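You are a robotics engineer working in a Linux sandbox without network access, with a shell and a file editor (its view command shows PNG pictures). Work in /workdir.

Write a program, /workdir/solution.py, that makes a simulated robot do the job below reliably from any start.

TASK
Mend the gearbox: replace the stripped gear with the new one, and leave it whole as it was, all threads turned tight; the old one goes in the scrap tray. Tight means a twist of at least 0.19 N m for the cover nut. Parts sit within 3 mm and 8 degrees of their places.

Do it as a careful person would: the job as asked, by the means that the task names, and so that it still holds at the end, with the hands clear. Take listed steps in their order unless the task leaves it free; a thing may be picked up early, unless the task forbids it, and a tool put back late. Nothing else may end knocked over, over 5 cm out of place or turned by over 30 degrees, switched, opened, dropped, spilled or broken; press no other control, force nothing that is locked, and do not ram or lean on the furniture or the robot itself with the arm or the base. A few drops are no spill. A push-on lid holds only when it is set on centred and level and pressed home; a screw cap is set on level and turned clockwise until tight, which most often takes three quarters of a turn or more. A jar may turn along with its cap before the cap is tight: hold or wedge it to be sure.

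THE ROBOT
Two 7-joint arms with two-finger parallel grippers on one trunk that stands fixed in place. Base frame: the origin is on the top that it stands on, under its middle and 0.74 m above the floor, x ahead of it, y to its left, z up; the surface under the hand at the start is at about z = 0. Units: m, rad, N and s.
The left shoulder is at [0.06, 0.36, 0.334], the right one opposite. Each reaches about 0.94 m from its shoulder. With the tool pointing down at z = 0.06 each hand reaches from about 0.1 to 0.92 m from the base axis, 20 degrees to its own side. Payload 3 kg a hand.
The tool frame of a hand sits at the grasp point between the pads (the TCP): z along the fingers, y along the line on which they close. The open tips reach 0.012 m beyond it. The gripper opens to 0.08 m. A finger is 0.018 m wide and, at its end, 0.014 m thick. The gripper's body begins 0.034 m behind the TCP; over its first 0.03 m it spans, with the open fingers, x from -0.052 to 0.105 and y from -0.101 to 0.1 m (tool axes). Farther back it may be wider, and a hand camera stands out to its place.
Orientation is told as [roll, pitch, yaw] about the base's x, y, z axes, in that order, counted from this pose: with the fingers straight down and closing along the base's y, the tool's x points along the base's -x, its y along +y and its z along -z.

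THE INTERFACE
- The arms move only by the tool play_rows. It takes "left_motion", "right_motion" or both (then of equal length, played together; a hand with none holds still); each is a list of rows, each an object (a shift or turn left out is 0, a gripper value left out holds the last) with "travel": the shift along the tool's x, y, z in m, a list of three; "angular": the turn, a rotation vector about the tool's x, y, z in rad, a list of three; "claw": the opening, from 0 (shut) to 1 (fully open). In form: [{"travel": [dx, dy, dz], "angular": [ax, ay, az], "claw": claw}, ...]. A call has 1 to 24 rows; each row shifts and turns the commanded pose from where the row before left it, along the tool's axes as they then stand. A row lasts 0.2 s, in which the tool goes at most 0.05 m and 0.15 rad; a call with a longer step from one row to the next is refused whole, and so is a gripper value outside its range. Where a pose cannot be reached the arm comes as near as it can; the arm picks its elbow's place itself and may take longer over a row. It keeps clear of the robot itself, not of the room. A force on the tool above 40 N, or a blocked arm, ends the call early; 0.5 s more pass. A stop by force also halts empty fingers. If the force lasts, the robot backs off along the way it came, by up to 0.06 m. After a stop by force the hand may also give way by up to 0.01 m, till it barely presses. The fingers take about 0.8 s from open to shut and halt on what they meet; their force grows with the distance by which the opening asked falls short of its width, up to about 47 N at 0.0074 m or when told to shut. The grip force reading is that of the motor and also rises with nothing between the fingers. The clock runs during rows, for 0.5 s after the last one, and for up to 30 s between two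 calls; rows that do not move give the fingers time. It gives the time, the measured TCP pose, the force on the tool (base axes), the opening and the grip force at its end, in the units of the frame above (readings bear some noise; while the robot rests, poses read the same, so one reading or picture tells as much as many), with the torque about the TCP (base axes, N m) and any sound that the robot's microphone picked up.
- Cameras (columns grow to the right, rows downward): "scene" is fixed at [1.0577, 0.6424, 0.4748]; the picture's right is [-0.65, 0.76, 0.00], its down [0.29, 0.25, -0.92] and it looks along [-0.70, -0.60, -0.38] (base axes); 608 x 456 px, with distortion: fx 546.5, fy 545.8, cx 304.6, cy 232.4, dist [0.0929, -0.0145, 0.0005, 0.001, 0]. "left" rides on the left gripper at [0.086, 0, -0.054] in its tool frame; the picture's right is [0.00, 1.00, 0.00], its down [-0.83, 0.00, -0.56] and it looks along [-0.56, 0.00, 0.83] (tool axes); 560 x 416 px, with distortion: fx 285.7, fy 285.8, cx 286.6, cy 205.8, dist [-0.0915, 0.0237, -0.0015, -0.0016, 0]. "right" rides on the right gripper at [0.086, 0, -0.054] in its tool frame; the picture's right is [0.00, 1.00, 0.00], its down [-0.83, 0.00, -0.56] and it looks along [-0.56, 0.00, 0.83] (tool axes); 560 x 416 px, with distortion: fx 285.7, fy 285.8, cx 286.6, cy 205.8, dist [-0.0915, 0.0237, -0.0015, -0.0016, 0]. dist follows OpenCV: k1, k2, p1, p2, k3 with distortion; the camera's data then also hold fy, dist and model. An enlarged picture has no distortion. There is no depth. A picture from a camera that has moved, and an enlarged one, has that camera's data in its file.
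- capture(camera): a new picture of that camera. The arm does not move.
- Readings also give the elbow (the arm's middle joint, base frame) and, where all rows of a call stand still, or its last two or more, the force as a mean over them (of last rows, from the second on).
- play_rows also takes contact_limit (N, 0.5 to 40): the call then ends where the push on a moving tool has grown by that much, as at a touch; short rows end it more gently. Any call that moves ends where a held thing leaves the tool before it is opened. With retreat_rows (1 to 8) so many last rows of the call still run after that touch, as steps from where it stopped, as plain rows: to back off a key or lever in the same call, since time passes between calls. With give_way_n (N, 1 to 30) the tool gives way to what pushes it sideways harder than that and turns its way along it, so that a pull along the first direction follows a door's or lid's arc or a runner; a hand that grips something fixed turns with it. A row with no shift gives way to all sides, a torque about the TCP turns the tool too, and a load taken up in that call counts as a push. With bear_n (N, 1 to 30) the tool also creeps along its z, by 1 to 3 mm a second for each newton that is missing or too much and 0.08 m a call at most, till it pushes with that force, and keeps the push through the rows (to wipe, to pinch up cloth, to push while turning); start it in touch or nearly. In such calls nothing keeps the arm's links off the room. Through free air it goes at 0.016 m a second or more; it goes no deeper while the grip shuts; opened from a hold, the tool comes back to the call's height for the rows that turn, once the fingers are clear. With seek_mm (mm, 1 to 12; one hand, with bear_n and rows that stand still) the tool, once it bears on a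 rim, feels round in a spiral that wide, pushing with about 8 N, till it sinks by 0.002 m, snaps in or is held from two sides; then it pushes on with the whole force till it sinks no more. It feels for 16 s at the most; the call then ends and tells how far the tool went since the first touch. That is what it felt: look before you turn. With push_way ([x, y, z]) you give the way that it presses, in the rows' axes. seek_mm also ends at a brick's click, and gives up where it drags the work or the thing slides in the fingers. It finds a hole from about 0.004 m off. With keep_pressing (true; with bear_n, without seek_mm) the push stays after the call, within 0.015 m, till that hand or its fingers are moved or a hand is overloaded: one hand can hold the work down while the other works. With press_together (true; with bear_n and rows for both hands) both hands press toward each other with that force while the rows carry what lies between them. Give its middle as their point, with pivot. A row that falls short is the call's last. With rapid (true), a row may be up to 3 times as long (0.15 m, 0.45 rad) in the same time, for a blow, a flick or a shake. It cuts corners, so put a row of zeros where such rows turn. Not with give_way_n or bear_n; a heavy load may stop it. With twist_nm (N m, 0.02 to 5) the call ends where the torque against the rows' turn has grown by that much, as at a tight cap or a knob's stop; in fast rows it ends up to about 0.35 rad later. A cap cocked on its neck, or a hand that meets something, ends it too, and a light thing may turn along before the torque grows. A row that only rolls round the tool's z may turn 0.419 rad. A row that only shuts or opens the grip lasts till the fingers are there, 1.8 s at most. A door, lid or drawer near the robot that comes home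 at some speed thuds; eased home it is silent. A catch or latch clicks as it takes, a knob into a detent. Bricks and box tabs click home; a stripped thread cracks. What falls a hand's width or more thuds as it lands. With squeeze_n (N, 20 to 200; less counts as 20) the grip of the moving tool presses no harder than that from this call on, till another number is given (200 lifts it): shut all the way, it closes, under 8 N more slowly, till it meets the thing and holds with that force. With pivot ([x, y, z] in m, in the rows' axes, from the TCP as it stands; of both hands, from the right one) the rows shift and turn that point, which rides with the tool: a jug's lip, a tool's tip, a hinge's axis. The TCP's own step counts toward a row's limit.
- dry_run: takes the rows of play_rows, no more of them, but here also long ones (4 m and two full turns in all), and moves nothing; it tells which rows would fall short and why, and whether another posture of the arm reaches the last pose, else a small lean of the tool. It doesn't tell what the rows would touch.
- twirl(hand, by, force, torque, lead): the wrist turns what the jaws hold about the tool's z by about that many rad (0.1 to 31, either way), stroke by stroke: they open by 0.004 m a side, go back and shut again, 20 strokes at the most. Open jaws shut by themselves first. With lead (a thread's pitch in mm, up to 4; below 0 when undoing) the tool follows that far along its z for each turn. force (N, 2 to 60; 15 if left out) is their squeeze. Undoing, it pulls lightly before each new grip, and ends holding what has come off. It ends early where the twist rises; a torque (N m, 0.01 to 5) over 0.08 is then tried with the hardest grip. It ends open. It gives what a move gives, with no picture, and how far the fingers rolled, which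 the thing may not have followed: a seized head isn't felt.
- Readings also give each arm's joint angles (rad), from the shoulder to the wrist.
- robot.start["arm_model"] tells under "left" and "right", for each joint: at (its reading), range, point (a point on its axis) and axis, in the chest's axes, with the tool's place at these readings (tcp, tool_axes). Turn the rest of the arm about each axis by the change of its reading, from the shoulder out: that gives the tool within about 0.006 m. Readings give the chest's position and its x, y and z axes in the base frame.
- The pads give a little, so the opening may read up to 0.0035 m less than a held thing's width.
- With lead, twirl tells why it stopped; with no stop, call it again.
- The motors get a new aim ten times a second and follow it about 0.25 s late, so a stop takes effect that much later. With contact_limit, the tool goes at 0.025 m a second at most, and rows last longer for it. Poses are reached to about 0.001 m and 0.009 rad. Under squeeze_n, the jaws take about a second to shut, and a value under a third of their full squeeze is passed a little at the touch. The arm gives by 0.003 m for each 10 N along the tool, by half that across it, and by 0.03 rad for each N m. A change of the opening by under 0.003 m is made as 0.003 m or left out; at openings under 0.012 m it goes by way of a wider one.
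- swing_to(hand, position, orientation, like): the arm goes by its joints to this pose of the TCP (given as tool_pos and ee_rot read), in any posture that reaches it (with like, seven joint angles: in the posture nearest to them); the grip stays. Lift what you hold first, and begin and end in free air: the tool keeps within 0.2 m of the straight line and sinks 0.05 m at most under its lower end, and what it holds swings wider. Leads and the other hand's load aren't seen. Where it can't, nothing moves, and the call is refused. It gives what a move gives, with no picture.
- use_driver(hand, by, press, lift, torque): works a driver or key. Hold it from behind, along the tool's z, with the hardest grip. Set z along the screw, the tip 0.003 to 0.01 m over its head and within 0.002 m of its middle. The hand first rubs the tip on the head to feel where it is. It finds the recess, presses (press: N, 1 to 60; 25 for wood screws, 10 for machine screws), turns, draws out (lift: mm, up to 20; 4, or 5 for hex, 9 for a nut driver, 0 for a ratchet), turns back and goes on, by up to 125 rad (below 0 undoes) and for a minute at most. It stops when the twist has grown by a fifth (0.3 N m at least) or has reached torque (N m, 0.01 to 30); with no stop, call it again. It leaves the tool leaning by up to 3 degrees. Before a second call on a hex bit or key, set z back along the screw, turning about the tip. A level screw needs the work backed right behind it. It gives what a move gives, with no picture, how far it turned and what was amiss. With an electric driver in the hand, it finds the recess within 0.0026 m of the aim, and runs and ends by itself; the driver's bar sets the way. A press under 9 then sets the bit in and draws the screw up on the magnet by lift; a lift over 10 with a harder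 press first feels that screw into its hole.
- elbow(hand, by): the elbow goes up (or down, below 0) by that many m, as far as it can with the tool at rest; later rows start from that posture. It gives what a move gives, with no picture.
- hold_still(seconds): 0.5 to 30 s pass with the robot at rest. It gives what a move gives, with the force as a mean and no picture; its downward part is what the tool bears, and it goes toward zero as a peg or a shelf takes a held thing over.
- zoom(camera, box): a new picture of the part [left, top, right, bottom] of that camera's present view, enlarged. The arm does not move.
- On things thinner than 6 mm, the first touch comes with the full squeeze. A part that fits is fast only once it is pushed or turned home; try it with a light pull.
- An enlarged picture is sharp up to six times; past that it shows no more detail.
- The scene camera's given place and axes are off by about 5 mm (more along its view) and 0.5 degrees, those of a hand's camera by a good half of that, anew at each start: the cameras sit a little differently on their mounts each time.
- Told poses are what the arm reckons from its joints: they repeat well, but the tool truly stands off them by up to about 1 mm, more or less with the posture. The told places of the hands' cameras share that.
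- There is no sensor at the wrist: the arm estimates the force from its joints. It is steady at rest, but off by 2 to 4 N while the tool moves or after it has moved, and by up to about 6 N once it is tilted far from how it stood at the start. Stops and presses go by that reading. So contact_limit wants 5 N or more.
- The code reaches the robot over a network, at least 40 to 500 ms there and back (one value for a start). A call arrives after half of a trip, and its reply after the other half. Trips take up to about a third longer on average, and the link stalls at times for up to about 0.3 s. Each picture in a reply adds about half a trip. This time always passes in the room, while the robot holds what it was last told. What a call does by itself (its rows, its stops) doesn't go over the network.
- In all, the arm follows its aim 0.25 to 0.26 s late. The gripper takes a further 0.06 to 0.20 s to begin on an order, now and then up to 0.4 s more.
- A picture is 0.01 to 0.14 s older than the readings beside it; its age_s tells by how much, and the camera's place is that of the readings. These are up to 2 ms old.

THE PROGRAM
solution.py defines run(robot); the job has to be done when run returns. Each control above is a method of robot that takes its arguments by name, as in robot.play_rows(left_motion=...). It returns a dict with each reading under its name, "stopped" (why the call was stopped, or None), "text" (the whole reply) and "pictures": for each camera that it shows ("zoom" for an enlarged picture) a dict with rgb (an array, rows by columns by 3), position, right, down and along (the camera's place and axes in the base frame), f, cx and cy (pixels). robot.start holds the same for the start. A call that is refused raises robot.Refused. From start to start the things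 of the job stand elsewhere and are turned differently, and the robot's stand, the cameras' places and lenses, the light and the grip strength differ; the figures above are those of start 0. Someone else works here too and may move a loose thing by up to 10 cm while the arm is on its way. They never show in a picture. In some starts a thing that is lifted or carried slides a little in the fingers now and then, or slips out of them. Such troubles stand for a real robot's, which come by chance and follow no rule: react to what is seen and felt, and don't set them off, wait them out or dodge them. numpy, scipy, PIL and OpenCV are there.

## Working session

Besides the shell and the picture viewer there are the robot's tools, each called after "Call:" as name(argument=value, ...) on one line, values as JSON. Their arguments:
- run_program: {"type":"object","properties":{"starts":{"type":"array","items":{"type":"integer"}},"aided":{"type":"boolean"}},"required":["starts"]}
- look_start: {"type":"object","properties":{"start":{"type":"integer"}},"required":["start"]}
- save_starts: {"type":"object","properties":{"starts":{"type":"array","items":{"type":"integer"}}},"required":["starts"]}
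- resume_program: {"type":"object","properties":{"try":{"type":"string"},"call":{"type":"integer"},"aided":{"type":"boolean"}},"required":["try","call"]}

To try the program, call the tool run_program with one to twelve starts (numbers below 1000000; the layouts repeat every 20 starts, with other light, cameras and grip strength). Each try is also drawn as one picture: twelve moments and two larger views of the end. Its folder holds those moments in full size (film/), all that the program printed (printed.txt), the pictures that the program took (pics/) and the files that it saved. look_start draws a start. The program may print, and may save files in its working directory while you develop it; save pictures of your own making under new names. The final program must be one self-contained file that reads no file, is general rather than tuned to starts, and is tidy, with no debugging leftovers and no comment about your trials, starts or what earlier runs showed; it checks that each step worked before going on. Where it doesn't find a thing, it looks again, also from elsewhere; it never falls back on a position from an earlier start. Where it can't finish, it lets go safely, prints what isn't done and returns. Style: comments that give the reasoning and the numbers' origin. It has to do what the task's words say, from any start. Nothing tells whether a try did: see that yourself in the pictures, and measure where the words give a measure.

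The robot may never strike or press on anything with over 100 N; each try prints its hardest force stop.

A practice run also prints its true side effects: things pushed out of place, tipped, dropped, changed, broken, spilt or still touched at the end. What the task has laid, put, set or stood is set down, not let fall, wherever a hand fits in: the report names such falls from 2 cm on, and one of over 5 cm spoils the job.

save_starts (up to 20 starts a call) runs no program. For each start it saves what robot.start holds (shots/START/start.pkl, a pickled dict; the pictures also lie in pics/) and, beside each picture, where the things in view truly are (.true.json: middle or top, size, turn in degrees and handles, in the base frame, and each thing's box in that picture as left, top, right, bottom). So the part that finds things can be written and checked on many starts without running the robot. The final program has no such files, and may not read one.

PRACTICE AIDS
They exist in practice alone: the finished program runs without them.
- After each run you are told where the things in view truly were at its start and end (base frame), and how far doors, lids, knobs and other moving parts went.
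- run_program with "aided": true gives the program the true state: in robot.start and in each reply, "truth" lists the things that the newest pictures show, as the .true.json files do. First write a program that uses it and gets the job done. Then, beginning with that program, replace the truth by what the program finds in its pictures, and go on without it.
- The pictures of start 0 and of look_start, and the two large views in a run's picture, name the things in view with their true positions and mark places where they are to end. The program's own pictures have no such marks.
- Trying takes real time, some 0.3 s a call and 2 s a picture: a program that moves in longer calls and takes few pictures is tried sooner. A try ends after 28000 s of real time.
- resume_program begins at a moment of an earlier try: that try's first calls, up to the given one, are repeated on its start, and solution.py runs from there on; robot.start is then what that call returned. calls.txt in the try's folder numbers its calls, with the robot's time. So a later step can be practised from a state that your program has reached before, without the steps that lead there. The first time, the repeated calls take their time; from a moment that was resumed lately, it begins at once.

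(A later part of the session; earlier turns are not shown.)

```bash
cd /workdir; cut -c1-260 runs/010_start0/log.txt
```

```text
1 [survey] play_rows 14  | t 3.5 p [0.4493, -0.2996, 0.4498] r [0.0, 0.0, 0.0] F [2.4, 0.1, -1.1] Tz -0.09 w 0.08 q7 0.183 right joints allow a turn about the tool's z of: [2.967, -4.887]
2 [survey>find_gearbox>look_out] play_rows 8  | t 5.7 p [0.4698, 0.1198, 0.3001] r [0.0, 0.0, 0.002] F [1.1, 0.0, 1.1] Tz 0.21 w 0.08 q7 0.482 left joints allow a turn about the tool's z of: [4.189, -1.571]
3 [survey>find_gearbox>look_out] capture {'camera': 'left'}
      find<find_gearbox gearbox 0.70 at [590.6  112.99   7.08] head 0.0 lean 0.6 | in tool [-120.78   -6.88  293.03]
      refine<find_gearbox gearbox 0.67 at [590.31 113.11   7.47] head -180.0 lean 0.6 | in tool [-120.5    -6.75  292.64]
4 [survey>calibrate] play_rows 11  | t 17.8 p [0.5903, 0.1129, 0.2001] r [0.005, 0.002, 1.141] F [0.9, 1.1, 1.3] Tz 0.19 w 0.08 q7 1.632 left joints allow a turn about the tool's z of: [5.76, -0.524]
5 [survey>calibrate] zoom {'camera': 'left', 'box': [118, 8, 482, 278]}
      refine<calibrate gearbox 0.69 at [590.07 114.79   6.79] head 0.4 lean 0.2 | in tool [ -2.15   0.31 193.31]
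6 [survey>calibrate] play_rows 14  | t 22.3 p [0.5904, 0.1131, 0.1998] r [-0.001, -0.003, -0.429] F [2.2, 0.9, 1.5] Tz 0.1 w 0.08 q7 0.115 left joints allow a turn about the tool's z of: [4.189, -2.094]
7 [survey>calibrate] zoom {'camera': 'left', 'box': [43, 0, 503, 342]}
      refine<calibrate gearbox 0.67 at [591.32 113.15   5.98] head 0.3 lean 0.3 | in tool [  0.14   0.83 193.82]
8 [survey>calibrate] play_rows 14  | t 26.7 p [0.5902, 0.1128, 0.2001] r [0.005, -0.002, -2.009] F [0.7, -0.3, 1.0] Tz -0.01 w 0.08 q7 -1.384 left joints allow a turn about the tool's z of: [2.618, -3.665]
9 [survey>calibrate] zoom {'camera': 'left', 'box': [118, 5, 485, 277]}
      refine<calibrate gearbox 0.63 at [589.51 112.08   6.44] head 0.3 lean 0.4 | in tool [ -0.49  -1.37 193.66]
10 [survey>calibrate] play_rows 14  | t 31.2 p [0.5902, 0.1132, 0.2] r [-0.005, -0.002, 2.695] F [0.0, 0.7, -0.2] Tz 0.09 w 0.08 q7 -2.854 left joints allow a turn about the tool's z of: [1.047, -5.236]
11 [survey>calibrate] zoom {'camera': 'left', 'box': [45, 0, 503, 340]}
      refine<calibrate gearbox 0.69 at [588.45 114.12   5.84] head 0.4 lean 0.4 | in tool [ -1.75   0.88 194.16]
      mount [-2.54  2.59 -4.42] [ 0.0043  0.0122 -0.0109]
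      refine<<genexpr> gearbox 0.66 at [589.9  113.55  11.  ] head 1.3 lean 0.0 | in tool [ -0.95  -0.04 189.1 ]
      refine<<genexpr> gearbox 0.65 at [589.86 113.55  11.  ] head -178.7 lean 0.0 | in tool [ -0.92  -0.   189.1 ]
12 [survey>search>look_out] play_rows 24  | t 38.6 p [0.4797, 0.119, 0.2913] r [0.005, 0.002, -0.272] F [0.8, 0.0, -1.3] Tz 0.01 w 0.08 q7 0.113 left joints allow a turn about the tool's z of: [3.84, -2.443]
13 [survey>search>look_out] play_rows 4  | t 40.0 p [0.4704, 0.1194, 0.2989] r [0.0, -0.004, -0.002] F [1.1, -1.0, 0.3] Tz 0.1 w 0.08 q7 0.349 left joints allow a turn about the tool's z of: [4.014, -2.269]
14 [survey>search>look_out] capture {'camera': 'left'}
15 [survey>search] zoom {'camera': 'left', 'box': [35, 187, 128, 257]}
      find<search new gear 0.29 at [ 631.56 -189.84   43.49] head -122.8 lean 129.7 | in tool [-160.96 -308.7   256.18]
16 [survey>search] zoom {'camera': 'left', 'box': [308, 167, 402, 236]}
      find<search new gear 0.31 at [622.68 226.    -5.65] head -148.3 lean 17.4 | in tool [-150.91  107.14  305.04]
17 [survey>search] zoom {'camera': 'left', 'box': [0, 99, 106, 178]}
      find<search new gear 0.67 at [ 486.04 -161.8    75.06] head -135.3 lean 126.6 | in tool [ -15.49 -281.03  224.06]
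18 [survey>search>look_out] play_rows 3  | t 50.0 p [0.4703, 0.1203, 0.3002] r [0.002, 0.005, 0.004] F [1.8, -0.8, 0.6] Tz 0.05 w 0.08 q7 0.351 left joints allow a turn about the tool's z of: [4.014, -2.269]
19 [survey>search>look_out] capture {'camera': 'left'}
20 [survey>search] zoom {'camera': 'left', 'box': [176, 279, 344, 403]}
      find<search scrap tray 0.35 at [963.92  88.44  12.09] head 97.3 lean 5.3 | in tool [-494.97  -33.77  285.56]
21 [survey>search] zoom {'camera': 'left', 'box': [199, 257, 371, 386]}
      find<search scrap tray 0.33 at [884.28  96.16  14.91] head 4.5 lean 4.5 | in tool [-415.38  -25.78  283.11]
22 [survey>search] zoom {'camera': 'left', 'box': [222, 272, 391, 398]}
      find<search scrap tray 0.26 at [918.89 193.7   11.36] head -2.3 lean 4.7 | in tool [-450.34   71.64  286.55]
23 [survey>search>look_out] play_rows 24  | t 63.7 p [0.5005, 0.1197, 0.3] r [0.0, -0.003, 3.138] F [-0.5, 1.1, 0.6] Tz 0.09 w 0.08 q7 -2.695 left joints allow a turn about the tool's z of: [0.873, -5.411]
24 [survey>search>look_out] play_rows 1  | t 64.6 p [0.5004, 0.1197, 0.3] r [0.0, -0.003, 3.14] F [-0.4, 1.0, 0.6] Tz 0.08 w 0.08 q7 -2.693 left joints allow a turn about the tool's z of: [0.873, -5.411]
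25 [survey>search>look_out] capture {'camera': 'left'}
26 [survey>search] zoom {'camera': 'left', 'box': [193, 223, 379, 362]}
      find<search scrap tray 0.79 at [169.16 118.46  16.11] head 1.2 lean 0.5 | in tool [-330.6     1.6   284.64]
27 [survey>map_board>look_out] play_rows 24  | t 72.4 p [0.469, 0.1194, 0.3005] r [0.002, -0.005, 0.002] F [-0.1, 0.4, 0.2] Tz 0.15 w 0.08 q7 0.349 left joints allow a turn about the tool's z of: [4.014, -2.269]
28 [survey>map_board>look_out] play_rows 1  | t 73.2 p [0.469, 0.1195, 0.3006] r [0.002, -0.005, 0.0] F [-0.1, 0.7, 0.2] Tz 0.15 w 0.08 q7 0.347 left joints allow a turn about the tool's z of: [4.014, -2.269]
29 [survey>map_board>look_out] capture {'camera': 'left'}
30 [survey>map_board>look_out] play_rows 24  | t 79.2 p [0.5001, 0.1196, 0.3001] r [0.0, -0.002, 3.137] F [-0.3, 0.4, 1.0] Tz 0.04 w 0.08 q7 -2.695 left joints allow a turn about the tool's z of: [0.873, -5.411]
31 [survey>map_board>look_out] play_rows 1  | t 80.0 p [0.5001, 0.1197, 0.3001] r [0.0, -0.002, 3.138] F [-0.4, 0.4, 0.9] Tz 0.05 w 0.08 q7 -2.693 left joints allow a turn about the tool's z of: [0.873, -5.411]
32 [survey>map_board>look_out] capture {'camera': 'left'}
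33 [bring>take>approach] play_rows 8  | t 82.7 p [0.5165, 0.1115, 0.166] r [0.002, 0.0, 2.365] F [0.6, 0.1, 0.8] Tz 0.19 w 0.0409 q7 -3.302 left joints allow a turn about the tool's z of: [0.349, -5.411]
34 [bring>take>approach>see] zoom {'camera': 'left', 'box': [219, 180, 356, 281]}
      refine<see first nut 0.71 at [517.47 111.67 104.31] head 16.3 lean 0.0 | in tool [ 0.45 -0.96 61.69]
35 [bring>take] play_rows 3  | t 85.0 p [0.5171, 0.1122, 0.1483] r [0.002, 0.0, 2.365] F [0.1, 0.6, 2.4] Tz 0.07 w 0.0409 q7 -3.274 left joints allow a turn about the tool's z of: [0.873, -5.585]
36 [bring>take] play_rows 8 {'contact_limit': 12} | t 87.2 p [0.5179, 0.112, 0.1233] r [0.002, 0.0, 2.365] F [0.9, 1.0, 1.4] Tz 0.02 w 0.0409 q7 -3.232 left joints allow a turn about the tool's z of: [0.873, -6.109]
37 [bring>take] play_rows 1 {'squeeze_n': 40} | t 88.6 p [0.5176, 0.1118, 0.1233] r [-0.007, 0.002, 2.365] F [0.2, 0.7, 2.1] Tz 0.02 w 0.0244 q7 -3.22 left joints allow a turn about the tool's z of: [0.873, -6.109]
38 [bring>take>unscrew] play_rows 14  | t 92.1 p [0.5155, 0.11, 0.1239] r [0.002, 0.0, 1.325] F [-5.3, -2.5, -1.2] Tz -0.04 w 0.0244 q7 1.716 left joints allow a turn about the tool's z of: [6.109, -0.873]
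39 [bring>take>unscrew] play_rows 1  | t 93.5 p [0.5155, 0.11, 0.1239] r [0.002, 0.0, 1.327] F [1.0, 0.4, 0.0] Tz -0.02 w 0.0334 q7 1.719 left joints allow a turn about the tool's z of: [6.109, -0.873]
40 [bring>take>unscrew] play_rows 14  | t 97.0 p [0.5178, 0.1114, 0.1249] r [-0.002, 0.007, 2.365] F [1.1, -0.3, 1.0] Tz -0.19 w 0.0334 q7 -3.229 left joints allow a turn about the tool's z of: [0.873, -6.109]
41 [bring>take>unscrew] play_rows 1 {'squeeze_n': 40} | t 98.2 p [0.5172, 0.1105, 0.1251] r [-0.002, 0.007, 2.365] F [-0.9, -1.5, 1.5] Tz 0.05 w 0.0246 q7 -3.229 left joints allow a turn about the tool's z of: [0.873, -6.109]
42 [bring>take>unscrew] play_rows 14  | t 101.8 p [0.5155, 0.1102, 0.1259] r [0.001, -0.002, 1.325] F [-11.6, -0.3, 3.1] Tz 0.04 w 0.0244 q7 1.723 left joints allow a turn about the tool's z of: [6.109, -0.873]
43 [bring>take>unscrew] play_rows 1  | t 103.8 p [0.5155, 0.1102, 0.1259] r [0.001, -0.002, 1.325] F [0.0, 1.6, 1.4] Tz -0.07 w 0.0334 q7 1.723 left joints allow a turn about the tool's z of: [6.109, -0.873]
44 [bring>take>unscrew] play_rows 14  | t 107.2 p [0.5172, 0.1113, 0.1263] r [-0.004, 0.007, 2.36] F [0.0, -0.3, 0.4] Tz 0.13 w 0.0334 q7 -3.232 left joints allow a turn about the tool's z of: [0.873, -6.109]
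45 [bring>take>unscrew] play_rows 1 {'squeeze_n': 40} | t 108.4 p [0.5172, 0.111, 0.1261] r [-0.002, 0.005, 2.365] F [-2.7, -1.0, 1.3] Tz 0.07 w 0.0246 q7 -3.231 left joints allow a turn about the tool's z of: [0.873, -6.109]
46 [bring>take>unscrew] play_rows 14  | t 111.9 p [0.5157, 0.1107, 0.1269] r [0.0, 0.002, 1.325] F [-5.7, -0.7, -0.8] Tz 0.15 w 0.0246 q7 1.723 left joints allow a turn about the tool's z of: [6.109, -0.873]
47 [bring>take>unscrew] play_rows 1  | t 113.8 p [0.5157, 0.1107, 0.1268] r [0.0, 0.002, 1.326] F [0.4, 1.0, 0.6] Tz 0.15 w 0.0336 q7 1.724 left joints allow a turn about the tool's z of: [6.109, -0.873]
48 [bring>take>unscrew] play_rows 14  | t 117.3 p [0.5178, 0.111, 0.1281] r [-0.005, 0.007, 2.367] F [-0.6, 0.6, 0.8] Tz 0.03 w 0.0336 q7 -3.225 left joints allow a turn about the tool's z of: [0.873, -6.109]
49 [bring>take>unscrew] play_rows 1 {'squeeze_n': 40} | t 118.7 p [0.5175, 0.1106, 0.128] r [-0.004, 0.005, 2.365] F [-2.4, -0.9, 1.3] Tz 0.11 w 0.0244 q7 -3.227 left joints allow a turn about the tool's z of: [0.873, -6.109]
50 [bring>take>unscrew] play_rows 14  | t 122.2 p [0.5157, 0.1104, 0.1288] r [0.002, 0.0, 1.328] F [-5.6, -3.0, 1.9] Tz -0.01 w 0.0244 q7 1.737 left joints allow a turn about the tool's z of: [6.109, -0.873]
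51 [bring>take>unscrew] play_rows 1  | t 123.6 p [0.5157, 0.1104, 0.1288] r [0.002, 0.0, 1.33] F [0.3, 1.1, 1.7] Tz -0.02 w 0.0334 q7 1.74 left joints allow a turn about the tool's z of: [6.109, -0.349]
52 [bring>take>unscrew] play_rows 14  | t 127.1 p [0.5178, 0.1115, 0.1292] r [-0.003, 0.007, 2.363] F [0.4, -1.3, -0.1] Tz 0.03 w 0.0334 q7 -3.234 left joints allow a turn about the tool's z of: [0.873, -5.585]
53 [bring>take>unscrew] play_rows 1 {'squeeze_n': 40} | t 128.3 p [0.5175, 0.111, 0.1292] r [-0.002, 0.006, 2.367] F [-1.6, -3.0, 0.5] Tz -0.11 w 0.0246 q7 -3.231 left joints allow a turn about the tool's z of: [0.873, -5.585]
54 [bring>take>unscrew] play_rows 14  | t 131.7 p [0.5158, 0.1107, 0.1303] r [0.0, -0.002, 1.323] F [-5.9, -0.6, 0.7] Tz -0.1 w 0.0244 q7 1.738 left joints allow a turn about the tool's z of: [6.109, -0.349]
55 [bring>take>unscrew] play_rows 1  | t 133.4 p [0.5158, 0.1107, 0.1302] r [0.0, -0.002, 1.326] F [-0.2, 0.6, -0.3] Tz -0.09 w 0.0334 q7 1.742 left joints allow a turn about the tool's z of: [6.109, -0.349]
56 [bring>take>unscrew] play_rows 14  | t 136.8 p [0.5178, 0.1118, 0.1304] r [-0.005, 0.0, 2.36] F [1.2, -0.9, 0.5] Tz 0.02 w 0.0334 q7 -3.238 left joints allow a turn about the tool's z of: [0.873, -5.585]
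57 [bring>take>unscrew] play_rows 1 {'squeeze_n': 40} | t 138.1 p [0.5172, 0.1111, 0.1303] r [-0.004, -0.002, 2.363] F [-0.7, -2.4, 1.2] Tz -0.01 w 0.0244 q7 -3.234 left joints allow a turn about the tool's z of: [0.873, -5.585]
58 [bring>take>unscrew] play_rows 14  | t 141.5 p [0.5158, 0.1106, 0.1311] r [0.0, 0.0, 1.323] F [-5.9, 0.0, 0.1] Tz 0.05 w 0.0244 q7 1.738 left joints allow a turn about the tool's z of: [6.109, -0.349]
59 [bring>take>unscrew] play_rows 1  | t 143.0 p [0.5159, 0.1106, 0.1311] r [-0.002, -0.002, 1.326] F [-0.1, 0.5, 1.6] Tz 0.05 w 0.0343 q7 1.744 left joints allow a turn about the tool's z of: [6.109, -0.349]
60 [bring>take>unscrew] play_rows 14  | t 146.6 p [0.5178, 0.1115, 0.1317] r [-0.005, 0.002, 2.363] F [0.2, 0.1, 0.3] Tz 0.07 w 0.0343 q7 -3.238 left joints allow a turn about the tool's z of: [0.873, -5.585]
61 [bring>take>unscrew] play_rows 1 {'squeeze_n': 40} | t 148.0 p [0.5173, 0.1112, 0.1314] r [-0.002, 0.0, 2.372] F [-2.7, -1.6, 1.3] Tz 0.15 w 0.0242 q7 -3.232 left joints allow a turn about the tool's z of: [0.873, -5.585]
62 [bring>take>unscrew] play_rows 14  | t 151.5 p [0.516, 0.1109, 0.1322] r [0.002, -0.002, 1.327] F [-6.1, 1.0, -1.1] Tz 0.0 w 0.0242 q7 1.745 left joints allow a turn about the tool's z of: [6.109, -0.349]
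63 [bring>take>unscrew] play_rows 1  | t 152.9 p [0.5161, 0.1108, 0.1323] r [0.002, -0.002, 1.33] F [-0.1, 1.5, 0.5] Tz 0.02 w 0.0343 q7 1.751 left joints allow a turn about the tool's z of: [6.109, -0.349]
64 [bring>take>unscrew] play_rows 14  | t 156.4 p [0.5174, 0.111, 0.1334] r [-0.002, 0.002, 2.358] F [0.6, 0.0, -0.3] Tz 0.06 w 0.0343 q7 -3.252 left joints allow a turn about the tool's z of: [0.873, -5.585]
65 [bring>take>unscrew] play_rows 1 {'squeeze_n': 40} | t 157.6 p [0.5173, 0.111, 0.1333] r [0.0, 0.002, 2.37] F [-1.3, -1.4, 1.1] Tz -0.13 w 0.0244 q7 -3.243 left joints allow a turn about the tool's z of: [0.873, -5.585]
66 [bring>take>unscrew] play_rows 14  | t 161.1 p [0.5163, 0.1112, 0.1347] r [0.002, -0.002, 1.325] F [-2.4, -2.2, -0.4] Tz -0.03 w 0.0244 q7 1.745 left joints allow a turn about the tool's z of: [6.109, -0.349]
67 [bring>take>unscrew] play_rows 5 {'contact_limit': 6} | t 162.8 p [0.5177, 0.1115, 0.1375] r [-0.002, -0.004, 1.318] F [0.5, -0.3, -1.4] Tz 0.02 w 0.0244 q7 1.744 left joints allow a turn about the tool's z of: [6.109, -0.349]
68 [bring>take] play_rows 2 {'contact_limit': 12} | t 163.8 p [0.5176, 0.1115, 0.1374] r [-0.002, -0.004, 1.318] F [0.6, -0.3, -1.3] Tz 0.04 w 0.0244 q7 1.744 left joints allow a turn about the tool's z of: [6.109, -0.349]
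69 [bring>park] play_rows 16  | t 167.7 p [0.4193, 0.0605, 0.0795] r [-0.004, -0.003, 0.279] F [0.2, -0.2, 2.0] Tz 0.14 w 0.0244 q7 0.934 left joints allow a turn about the tool's z of: [5.411, -1.92]
70 [bring>park] play_rows 3  | t 168.9 p [0.4189, 0.0611, 0.0749] r [0.005, 0.0, 0.271] F [0.8, 0.0, 2.6] Tz 0.03 w 0.0244 q7 0.927 left joints allow a turn about the tool's z of: [5.411, -1.92]
71 [bring>park>see_held] zoom {'camera': 'left', 'box': [207, 250, 365, 367]}
      refine<see_held first nut 0.40 at [419.56  63.    54.54] head 78.6 lean 20.9 | in tool [-1.13  1.59 20.37]
      refine<see_held first nut 0.89 at [420.46  61.98  49.59] head 48.8 lean 0.8 | in tool [-1.71  0.36 25.31]
72 [bring>park>set_down] play_rows 4  | t 171.1 p [0.419, 0.0608, 0.0437] r [-0.004, -0.003, 0.269] F [1.0, 0.0, 1.9] Tz 0.08 w 0.0244 q7 0.911 left joints allow a turn about the tool's z of: [5.411, -1.92]
73 [bring>park>set_down] play_rows 13 {'contact_limit': 6} | t 172.9 p [0.4196, 0.0612, 0.0364] r [-0.004, -0.003, 0.269] F [1.9, 0.7, 3.0] Tz 0.18 w 0.0244 q7 0.906 left joints allow a turn about the tool's z of: [5.411, -1.92] stopped in row 6 (left hand): t
74 [bring>park>set_down] play_rows 3  | t 174.1 p [0.4197, 0.0612, 0.0364] r [-0.004, -0.003, 0.269] F [2.0, 0.3, 2.4] Tz 0.16 w 0.0244 q7 0.908 left joints allow a turn about the tool's z of: [5.411, -1.92]
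75 [bring>park>set_down>let_go] play_rows 1  | t 175.2 p [0.4196, 0.0612, 0.0363] r [-0.004, -0.003, 0.269] F [2.2, 0.2, 2.4] Tz 0.15 w 0.0403 q7 0.908 left joints allow a turn about the tool's z of: [5.411, -1.92]
76 [bring>park>set_down>let_go] play_rows 5  | t 176.8 p [0.42, 0.0606, 0.0812] r [-0.004, -0.003, 0.271] F [1.1, 0.3, 0.2] Tz -0.08 w 0.0403 q7 0.925 left joints allow a turn about the tool's z of: [5.411, -1.92]
77 [bring>park>see] zoom {'camera': 'left', 'box': [225, 176, 355, 273]}
      refine<see first nut 0.79 at [419.48  60.89  12.61] head 48.7 lean 1.7 | in tool [ 0.68  0.68 68.58]
78 [bring>take>approach] play_rows 24  | t 182.6 p [0.5826, 0.0955, 0.1648] r [0.0, -0.004, -2.452] F [0.4, 0.2, 0.7] Tz 0.15 w 0.0403 q7 -1.96 left joints allow a turn about the tool's z of: [2.269, -4.712]
79 [bring>take>approach] play_rows 12  | t 185.7 p [0.6641, 0.1147, 0.1645] r [0.004, -0.004, 2.477] F [1.1, -0.4, 0.7] Tz 0.09 w 0.0403 q7 -3.302 left joints allow a turn about the tool's z of: [0.698, -5.934]
80 [bring>take>approach>see] zoom {'camera': 'left', 'box': [218, 181, 356, 283]}
      refine<see second nut 0.72 at [664.47 113.37 102.34] head 48.6 lean 0.0 | in tool [ 1.23  0.53 62.16]
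81 [bring>take] play_rows 3  | t 188.0 p [0.6643, 0.113, 0.1464] r [-0.006, -0.002, 2.477] F [0.0, -0.4, 0.6] Tz 0.15 w 0.0403 q7 -3.285 left joints allow a turn about the tool's z of: [0.698, -5.934]
82 [bring>take] play_rows 8 {'contact_limit': 12} | t 190.2 p [0.6644, 0.1133, 0.1209] r [0.002, -0.002, 2.477] F [-0.3, 0.0, 1.1] Tz 0.16 w 0.0403 q7 -3.292 left joints allow a turn about the tool's z of: [0.698, -5.934]
83 [bring>take] play_rows 1 {'squeeze_n': 40} | t 191.6 p [0.6643, 0.1134, 0.1207] r [0.005, -0.003, 2.476] F [-0.1, 0.1, 0.5] Tz 0.05 w 0.0244 q7 -3.293 left joints allow a turn about the tool's z of: [0.698, -5.934]
84 [bring>take>unscrew] play_rows 14  | t 195.8 p [0.6642, 0.1138, 0.1216] r [0.0, 0.002, 1.428] F [0.3, 0.5, -2.8] Tz 0.04 w 0.0244 q7 1.466 left joints allow a turn about the tool's z of: [5.934, -0.698]
85 [bring>take>unscrew] play_rows 1  | t 197.6 p [0.6643, 0.1136, 0.1228] r [0.0, 0.002, 1.428] F [-0.7, 1.0, 0.2] Tz -0.04 w 0.0343 q7 1.466 left joints allow a turn about the tool's z of: [5.934, -0.698]
86 [bring>take>unscrew] play_rows 14  | t 201.1 p [0.6644, 0.1135, 0.1225] r [0.0, 0.0, 2.463] F [0.2, 0.2, 0.9] Tz 0.06 w 0.0343 q7 -3.295 left joints allow a turn about the tool's z of: [0.698, -5.934]
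87 [bring>take>unscrew] play_rows 1 {'squeeze_n': 40} | t 202.4 p [0.6642, 0.1134, 0.1223] r [0.0, 0.0, 2.475] F [0.3, -0.1, 1.1] Tz 0.1 w 0.0246 q7 -3.285 left joints allow a turn about the tool's z of: [0.698, -5.934]
88 [bring>take>unscrew] play_rows 14  | t 206.6 p [0.6643, 0.1136, 0.1232] r [0.0, 0.004, 1.428] F [2.4, 0.2, -2.3] Tz 0.15 w 0.0246 q7 1.461 left joints allow a turn about the tool's z of: [5.934, -0.698]
89 [bring>take>unscrew] play_rows 1  | t 208.3 p [0.6644, 0.1135, 0.1239] r [0.0, 0.004, 1.428] F [1.8, 0.7, 2.2] Tz 0.16 w 0.0338 q7 1.461 left joints allow a turn about the tool's z of: [5.934, -0.698]
90 [bring>take>unscrew] play_rows 14  | t 211.9 p [0.6646, 0.1135, 0.1239] r [0.004, 0.005, 2.47] F [-0.2, -0.3, 1.3] Tz 0.12 w 0.0338 q7 -3.297 left joints allow a turn about the tool's z of: [0.698, -5.934]
91 [bring>take>unscrew] play_rows 1 {'squeeze_n': 40} | t 213.1 p [0.6643, 0.1132, 0.1239] r [0.001, -0.004, 2.473] F [0.0, -0.4, 1.2] Tz 0.07 w 0.0246 q7 -3.29 left joints allow a turn about the tool's z of: [0.698, -5.934]
92 [bring>take>unscrew] play_rows 14  | t 216.6 p [0.6645, 0.1137, 0.1249] r [0.0, 0.002, 1.429] F [1.9, -1.4, -2.7] Tz -0.01 w 0.0246 q7 1.463 left joints allow a turn about the tool's z of: [5.934, -0.698]
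93 [bring>take>unscrew] play_rows 1  | t 218.1 p [0.6647, 0.1136, 0.1253] r [0.0, 0.002, 1.429] F [1.3, -1.1, 0.3] Tz 0.01 w 0.0336 q7 1.463 left joints allow a turn about the tool's z of: [5.934, -0.698]
94 [bring>take>unscrew] play_rows 14  | t 221.5 p [0.6647, 0.1132, 0.1251] r [0.0, 0.0, 2.47] F [0.1, -0.4, 1.0] Tz 0.0 w 0.0336 q7 -3.299 left joints allow a turn about the tool's z of: [0.698, -5.934]
95 [bring>take>unscrew] play_rows 1 {'squeeze_n': 40} | t 222.8 p [0.6648, 0.1132, 0.1252] r [0.0, 0.0, 2.475] F [0.0, -0.3, 0.7] Tz 0.0 w 0.0242 q7 -3.295 left joints allow a turn about the tool's z of: [0.698, -5.934]
96 [bring>take>unscrew] play_rows 14  | t 227.0 p [0.6644, 0.1132, 0.1259] r [0.0, 0.005, 1.424] F [1.3, -0.1, -3.5] Tz 0.05 w 0.0242 q7 1.457 left joints allow a turn about the tool's z of: [5.934, -0.698]
97 [bring>take>unscrew] play_rows 1  | t 228.8 p [0.6641, 0.113, 0.127] r [0.0, 0.005, 1.424] F [0.4, -1.1, 0.0] Tz 0.12 w 0.0343 q7 1.459 left joints allow a turn about the tool's z of: [5.934, -0.698]
98 [bring>take>unscrew] play_rows 14  | t 232.2 p [0.6643, 0.1133, 0.1271] r [0.002, 0.002, 2.47] F [1.0, 0.7, 0.4] Tz 0.06 w 0.0343 q7 -3.293 left joints allow a turn about the tool's z of: [0.698, -5.934]
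99 [bring>take>unscrew] play_rows 1 {'squeeze_n': 40} | t 233.6 p [0.6642, 0.1132, 0.1269] r [0.002, 0.0, 2.477] F [0.6, 0.4, 0.6] Tz 0.0 w 0.0246 q7 -3.29 left joints allow a turn about the tool's z of: [0.698, -5.934]
100 [bring>take>unscrew] play_rows 14  | t 237.2 p [0.6643, 0.1133, 0.1277] r [-0.002, 0.0, 1.427] F [1.4, -0.4, 0.5] Tz 0.07 w 0.0246 q7 1.47 left joints allow a turn about the tool's z of: [5.934, -0.698]
101 [bring>take>unscrew] play_rows 1  | t 238.7 p [0.6643, 0.1134, 0.1276] r [-0.002, 0.0, 1.429] F [1.6, 0.4, 0.8] Tz 0.12 w 0.0338 q7 1.471 left joints allow a turn about the tool's z of: [5.934, -0.698]
102 [bring>take>unscrew] play_rows 14  | t 242.3 p [0.6643, 0.1133, 0.1286] r [0.0, 0.0, 2.463] F [1.0, 0.4, 0.3] Tz -0.01 w 0.0338 q7 -3.309 left joints allow a turn about the tool's z of: [0.698, -5.934]
103 [bring>take>unscrew] play_rows 1 {'squeeze_n': 40} | t 243.5 p [0.6645, 0.1134, 0.1281] r [0.002, 0.0, 2.478] F [0.0, 0.1, 0.8] Tz 0.07 w 0.0246 q7 -3.297 left joints allow a turn about the tool's z of: [0.698, -5.934]
104 [bring>take>unscrew] play_rows 14  | t 246.9 p [0.6644, 0.1134, 0.129] r [-0.002, 0.001, 1.429] F [1.5, -0.3, -0.3] Tz 0.14 w 0.0244 q7 1.466 left joints allow a turn about the tool's z of: [5.934, -0.698]
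105 [bring>take>unscrew] play_rows 1  | t 248.5 p [0.6644, 0.1134, 0.129] r [-0.002, 0.002, 1.428] F [1.1, 0.1, 0.1] Tz 0.11 w 0.0334 q7 1.464 left joints allow a turn about the tool's z of: [5.934, -0.698]
106 [bring>take>unscrew] play_rows 14  | t 252.1 p [0.6647, 0.1134, 0.1295] r [0.007, 0.002, 2.473] F [0.3, 0.9, -0.1] Tz 0.04 w 0.0334 q7 -3.304 left joints allow a turn about the tool's z of: [0.698, -5.934]
107 [bring>take>unscrew] play_rows 1 {'squeeze_n': 40} | t 253.8 p [0.6646, 0.1133, 0.1295] r [0.007, 0.002, 2.475] F [0.2, 0.8, 0.2] Tz 0.03 w 0.0244 q7 -3.302 left joints allow a turn about the tool's z of: [0.698, -5.934]
108 [bring>take>unscrew] play_rows 14  | t 257.2 p [0.6645, 0.1131, 0.1305] r [-0.002, 0.0, 1.431] F [0.4, -0.9, 1.6] Tz -0.07 w 0.0244 q7 1.471 left joints allow a turn about the tool's z of: [5.934, -0.698]
109 [bring>take>unscrew] play_rows 1  | t 258.3 p [0.6645, 0.1132, 0.1304] r [-0.002, 0.0, 1.422] F [-0.1, -0.7, 1.4] Tz -0.06 w 0.0343 q7 1.464 left joints allow a turn about the tool's z of: [5.934, -0.698]
110 [bring>take>unscrew] play_rows 14  | t 261.8 p [0.665, 0.1136, 0.1309] r [0.002, 0.0, 2.471] F [0.7, -1.4, 0.6] Tz 0.12 w 0.0343 q7 -3.304 left joints allow a turn about the tool's z of: [0.698, -5.934]
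111 [bring>take>unscrew] play_rows 1 {'squeeze_n': 40} | t 263.2 p [0.6645, 0.1136, 0.1307] r [0.005, 0.0, 2.475] F [0.9, -1.1, 0.4] Tz 0.0 w 0.0246 q7 -3.304 left joints allow a turn about the tool's z of: [0.698, -5.934]
112 [bring>take>unscrew] play_rows 14  | t 266.8 p [0.6646, 0.1136, 0.132] r [0.0, 0.003, 1.424] F [1.1, 0.5, 0.2] Tz 0.08 w 0.0246 q7 1.47 left joints allow a turn about the tool's z of: [5.934, -0.698]
113 [bring>take>unscrew] play_rows 5 {'contact_limit': 6} | t 268.4 p [0.6646, 0.1138, 0.1351] r [0.0, 0.004, 1.427] F [0.3, 0.5, 0.2] Tz 0.0 w 0.0246 q7 1.475 left joints allow a turn about the tool's z of: [5.934, -0.698]
114 [bring>take] play_rows 2 {'contact_limit': 12} | t 269.5 p [0.6648, 0.1129, 0.1375] r [0.0, 0.004, 1.427] F [0.5, 1.2, -0.4] Tz -0.01 w 0.0246 q7 1.478 left joints allow a turn about the tool's z of: [5.934, -0.698]
115 [bring>park] play_rows 24  | t 275.1 p [0.4637, -0.0312, 0.1704] r [-0.003, -0.005, -1.572] F [1.7, 0.5, 0.6] Tz 0.12 w 0.0246 q7 -0.866 left joints allow a turn about the tool's z of: [2.967, -3.491]
116 [bring>park] play_rows 7  | t 277.1 p [0.4547, -0.0381, 0.0797] r [-0.002, -0.005, -1.714] F [0.8, 0.8, 1.6] Tz 0.09 w 0.0246 q7 -1.03 left joints allow a turn about the tool's z of: [3.316, -3.665]
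117 [bring>park] play_rows 3  | t 278.3 p [0.4548, -0.0376, 0.0752] r [0.003, 0.002, -1.716] F [0.7, 1.3, 0.9] Tz 0.06 w 0.0246 q7 -1.019 left joints allow a turn about the tool's z of: [3.316, -3.665]
118 [bring>park>see_held] zoom {'camera': 'left', 'box': [210, 249, 369, 367]}
      refine<see_held second nut 0.80 at [454.99 -38.07  52.31] head -103.2 lean 0.7 | in tool [-0.46  0.14 22.89]
119 [bring>park>set_down] play_rows 4  | t 280.3 p [0.4552, -0.0382, 0.041] r [0.003, 0.002, -1.714] F [-0.4, -0.7, 1.0] Tz 0.22 w 0.0246 q7 -1.03 left joints allow a turn about the tool's z of: [3.316, -3.665]
120 [bring>park>set_down] play_rows 13 {'contact_limit': 6} | t 282.2 p [0.4555, -0.0382, 0.034] r [-0.002, -0.005, -1.716] F [0.0, -0.1, 1.1] Tz 0.23 w 0.0246 q7 -1.063 left joints allow a turn about the tool's z of: [3.316, -3.665] stopped in row 7 (left han
121 [bring>park>set_down] play_rows 3  | t 283.5 p [0.4555, -0.0382, 0.034] r [-0.002, -0.005, -1.716] F [-0.1, 0.0, 0.9] Tz 0.27 w 0.0246 q7 -1.063 left joints allow a turn about the tool's z of: [3.316, -3.665]
122 [bring>park>set_down>let_go] play_rows 1  | t 284.5 p [0.4555, -0.0382, 0.0339] r [-0.002, -0.005, -1.716] F [0.2, -0.1, 1.0] Tz 0.27 w 0.0407 q7 -1.063 left joints allow a turn about the tool's z of: [3.316, -3.665]
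123 [bring>park>set_down>let_go] play_rows 5  | t 286.1 p [0.4551, -0.0381, 0.0788] r [-0.002, -0.003, -1.716] F [2.2, 0.1, -0.4] Tz 0.05 w 0.0407 q7 -1.037 left joints allow a turn about the tool's z of: [3.316, -3.665]
124 [bring>park>see] zoom {'camera': 'left', 'box': [227, 179, 353, 273]}
      refine<see second nut 0.74 at [455.91 -36.89  12.37] head -102.5 lean 1.9 | in tool [ 1.66  0.72 66.42]
125 [bring>take>approach] play_rows 21  | t 291.4 p [0.5855, 0.1133, 0.1615] r [0.0, 0.002, 0.018] F [-0.3, 0.7, 1.2] Tz 0.17 w 0.0377 q7 0.257 left joints allow a turn about the tool's z of: [4.189, -2.269]
126 [bring>take>approach>see] zoom {'camera': 'left', 'box': [68, 7, 513, 337]}
      refine<see cover 0.74 at [590.93 112.9   96.64] head 1.8 lean 0.0 | in tool [-5.46 -0.43 64.86]
127 [bring>take] play_rows 3  | t 292.9 p [0.587, 0.1128, 0.141] r [-0.002, 0.0, 0.033] F [0.3, 0.4, 1.6] Tz 0.2 w 0.0377 q7 0.248 left joints allow a turn about the tool's z of: [4.189, -2.269]
128 [bring>take] play_rows 8 {'contact_limit': 12} | t 295.2 p [0.5872, 0.113, 0.1169] r [-0.002, 0.0, 0.033] F [1.0, 0.5, 1.6] Tz 0.18 w 0.0377 q7 0.223 left joints allow a turn about the tool's z of: [4.712, -2.269]
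129 [bring>take] play_rows 1 {'squeeze_n': 40} | t 296.6 p [0.5867, 0.1125, 0.1166] r [0.004, -0.005, 0.026] F [1.0, -0.1, 1.4] Tz -0.24 w 0.0219 q7 0.225 left joints allow a turn about the tool's z of: [4.712, -2.269]
130 [bring>take] play_rows 7 {'contact_limit': 12} | t 298.6 p [0.5872, 0.1131, 0.1378] r [0.003, -0.005, 0.037] F [1.1, 0.0, -2.7] Tz 0.03 w 0.0219 q7 0.258 left joints allow a turn about the tool's z of: [4.712, -2.269]
131 [withdraw] play_rows 7  | t 300.8 p [0.587, 0.1126, 0.2804] r [0.003, -0.005, 0.037] F [0.6, 0.4, -1.2] Tz -0.1 w 0.0219 q7 0.398 left joints allow a turn about the tool's z of: [4.014, -2.269]
```

View /workdir/runs/010_start0/film.png

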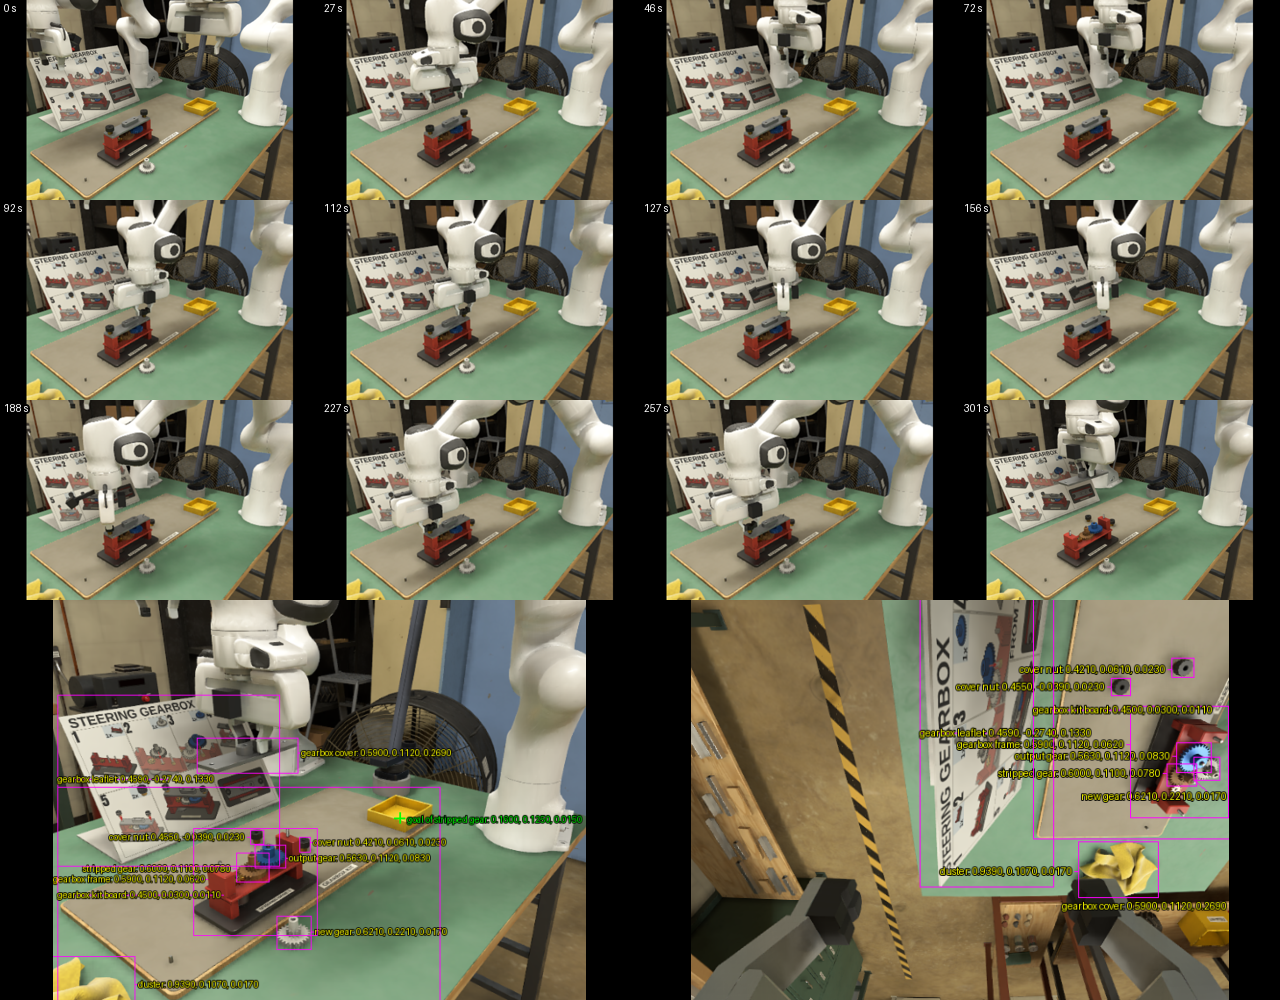

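```bash
cd /workdir; ls -la --time-style=full-iso runs/010_start0 | head -20; ls -la --time-style=full-iso runs/010_start0/pics | head -50; cat dev/vis.py; cat dev/mont.py
```

```text
total 11648
drwxr-xr-x  4 agent agent     4096 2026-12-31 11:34:51.794263500 +0000 .
drwxr-xr-x 11 agent agent     4096 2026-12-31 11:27:04.394241155 +0000 ..
-rw-r--r--  1 agent agent     2628 1970-01-01 00:00:00.000000000 +0000 calls.txt
drwxr-xr-x  2 agent agent     4096 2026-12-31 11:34:51.770263499 +0000 film
-rw-r--r--  1 agent agent  1508884 1970-01-01 00:00:00.000000000 +0000 film.png
-rw-r--r--  1 agent agent 10288722 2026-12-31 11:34:23.174262132 +0000 log.pkl
-rw-r--r--  1 agent agent    27226 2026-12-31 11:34:23.174262132 +0000 log.txt
drwxr-xr-x  2 agent agent     4096 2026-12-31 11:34:10.024556394 +0000 pics
-rw-r--r--  1 agent agent      356 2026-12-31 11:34:23.178262132 +0000 printed.txt
-rw-r--r--  1 agent agent    68707 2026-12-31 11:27:04.399584365 +0000 solution.py
total 9828
drwxr-xr-x 2 agent agent   4096 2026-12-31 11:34:10.024556394 +0000 .
drwxr-xr-x 4 agent agent   4096 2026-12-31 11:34:51.794263500 +0000 ..
-rw-r--r-- 1 agent agent    274 1970-01-01 00:00:00.000000000 +0000 000_left.json
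-rw-r--r-- 1 agent agent 371293 1970-01-01 00:00:00.000000000 +0000 000_left.png
-rw-r--r-- 1 agent agent    277 1970-01-01 00:00:00.000000000 +0000 000_right.json
-rw-r--r-- 1 agent agent 273387 1970-01-01 00:00:00.000000000 +0000 000_right.png
-rw-r--r-- 1 agent agent    274 1970-01-01 00:00:00.000000000 +0000 000_scene.json
-rw-r--r-- 1 agent agent 473813 1970-01-01 00:00:00.000000000 +0000 000_scene.png
-rw-r--r-- 1 agent agent    276 1970-01-01 00:00:00.000000000 +0000 004_left.json
-rw-r--r-- 1 agent agent 374519 1970-01-01 00:00:00.000000000 +0000 004_left.png
-rw-r--r-- 1 agent agent    196 1970-01-01 00:00:00.000000000 +0000 007_zoom.json
-rw-r--r-- 1 agent agent 366796 1970-01-01 00:00:00.000000000 +0000 007_zoom.png
-rw-r--r-- 1 agent agent    197 1970-01-01 00:00:00.000000000 +0000 009_zoom.json
-rw-r--r-- 1 agent agent 382844 1970-01-01 00:00:00.000000000 +0000 009_zoom.png
-rw-r--r-- 1 agent agent    202 1970-01-01 00:00:00.000000000 +0000 012_zoom.json
-rw-r--r-- 1 agent agent 371916 1970-01-01 00:00:00.000000000 +0000 012_zoom.png
-rw-r--r-- 1 agent agent    201 1970-01-01 00:00:00.000000000 +0000 014_zoom.json
-rw-r--r-- 1 agent agent 373709 1970-01-01 00:00:00.000000000 +0000 014_zoom.png
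-rw-r--r-- 1 agent agent    277 1970-01-01 00:00:00.000000000 +0000 018_left.json
-rw-r--r-- 1 agent agent 374125 1970-01-01 00:00:00.000000000 +0000 018_left.png
-rw-r--r-- 1 agent agent    199 1970-01-01 00:00:00.000000000 +0000 019_zoom.json
-rw-r--r-- 1 agent agent 378544 1970-01-01 00:00:00.000000000 +0000 019_zoom.png
-rw-r--r-- 1 agent agent    199 1970-01-01 00:00:00.000000000 +0000 020_zoom.json
-rw-r--r-- 1 agent agent 361225 1970-01-01 00:00:00.000000000 +0000 020_zoom.png
-rw-r--r-- 1 agent agent    199 1970-01-01 00:00:00.000000000 +0000 021_zoom.json
-rw-r--r-- 1 agent agent 366205 1970-01-01 00:00:00.000000000 +0000 021_zoom.png
-rw-r--r-- 1 agent agent    270 1970-01-01 00:00:00.000000000 +0000 024_left.json
-rw-r--r-- 1 agent agent 375137 1970-01-01 00:00:00.000000000 +0000 024_left.png
-rw-r--r-- 1 agent agent    195 1970-01-01 00:00:00.000000000 +0000 025_zoom.json
-rw-r--r-- 1 agent agent 366577 1970-01-01 00:00:00.000000000 +0000 025_zoom.png
-rw-r--r-- 1 agent agent    193 1970-01-01 00:00:00.000000000 +0000 026_zoom.json
-rw-r--r-- 1 agent agent 364782 1970-01-01 00:00:00.000000000 +0000 026_zoom.png
-rw-r--r-- 1 agent agent    193 1970-01-01 00:00:00.000000000 +0000 028_zoom.json
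-rw-r--r-- 1 agent agent 367246 1970-01-01 00:00:00.000000000 +0000 028_zoom.png
-rw-r--r-- 1 agent agent    278 1970-01-01 00:00:00.000000000 +0000 032_left.json
-rw-r--r-- 1 agent agent 373131 1970-01-01 00:00:00.000000000 +0000 032_left.png
-rw-r--r-- 1 agent agent    198 1970-01-01 00:00:00.000000000 +0000 033_zoom.json
-rw-r--r-- 1 agent agent 351836 1970-01-01 00:00:00.000000000 +0000 033_zoom.png
-rw-r--r-- 1 agent agent    272 1970-01-01 00:00:00.000000000 +0000 037_left.json
-rw-r--r-- 1 agent agent 374903 1970-01-01 00:00:00.000000000 +0000 037_left.png
-rw-r--r-- 1 agent agent    279 1970-01-01 00:00:00.000000000 +0000 041_left.json
-rw-r--r-- 1 agent agent 374192 1970-01-01 00:00:00.000000000 +0000 041_left.png
-rw-r--r-- 1 agent agent    201 1970-01-01 00:00:00.000000000 +0000 043_zoom.json
-rw-r--r-- 1 agent agent 352421 1970-01-01 00:00:00.000000000 +0000 043_zoom.png
-rw-r--r-- 1 agent agent    197 1970-01-01 00:00:00.000000000 +0000 091_zoom.json
-rw-r--r-- 1 agent agent 350577 1970-01-01 00:00:00.000000000 +0000 091_zoom.png
-rw-r--r-- 1 agent agent    198 1970-01-01 00:00:00.000000000 +0000 098_zoom.json
-rw-r--r-- 1 agent agent 344981 1970-01-01 00:00:00.000000000 +0000 098_zoom.png
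-rw-r--r-- 1 agent agent    198 1970-01-01 00:00:00.000000000 +0000 101_zoom.json
import json, glob, os, sys
for f in ['10_geom','20_shapes','30_parts','40_vision','45_find']:
    p=f'/workdir/src/{f}.py'
    if os.path.exists(p): exec(compile(open(p).read(),p,'exec'))
np.set_printoptions(precision=4,suppress=True,linewidth=200)
def load(path,off=(0.0007,-0.001,-0.0004),mount=None):
    d=json.load(open(path+'.json')); d['rgb']=cv2.imread(path+'.png')[:,:,::-1]
    v=View(d); v.name=path
    v.tool=shifted(v.T@inverse(MOUNT),-np.array(off))
    if 'scene' not in path: v.T=v.tool@(MOUNT if mount is None else mount)
    return v
def overlay(v,bodies,s=2,others=()):
    im=cv2.resize(v.rgb[:,:,::-1],None,fx=s,fy=s,interpolation=cv2.INTER_CUBIC).copy()
    for b in bodies:
        p,w=v.edges(b,[o for o in [*bodies,*others] if o is not b])
        if not len(p): continue
        a=agreement(v,p,w)
        for (x,y),q in zip((v.pixel(p)+0.5)*s-0.5,a): cv2.circle(im,(int(x*16),int(y*16)),18,(0,255,0) if q>0.4 else (255,0,255),-1,cv2.LINE_AA,4)
    cv2.putText(im,v.name[-26:],(3,12),0,0.4,(0,255,255))
    return im
def sheet(ims,cols,out='/workdir/pics/b.png'):
    h=max(i.shape[0] for i in ims);w=max(i.shape[1] for i in ims)
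    W=np.zeros((h*((len(ims)+cols-1)//cols),w*cols,3),np.uint8)
    for k,i in enumerate(ims): W[(k//cols)*h:(k//cols)*h+i.shape[0],(k%cols)*w:(k%cols)*w+i.shape[1]]=i
    cv2.imwrite(out,W)
import sys
from PIL import Image, ImageDraw
def mont(files,out,cols=3,scale=1.0,crop=None):
    ims=[Image.open(f).convert('RGB') for f in files]
    if crop: ims=[i.crop(crop) for i in ims]
    ims=[i.resize((int(i.width*scale),int(i.height*scale)),Image.LANCZOS) for i in ims]
    w=max(i.width for i in ims);h=max(i.height for i in ims)
    W=Image.new('RGB',(w*cols,h*((len(ims)+cols-1)//cols)))
    for k,(i,f) in enumerate(zip(ims,files)):
        ImageDraw.Draw(i).text((3,3),'/'.join(f.split('/')[-3:]),fill=(255,255,0))
        W.paste(i,((k%cols)*w,(k//cols)*h))
    W.save(out)
if __name__=='__main__':
    mont(sys.argv[4:],sys.argv[1],int(sys.argv[2]),float(sys.argv[3]))
```

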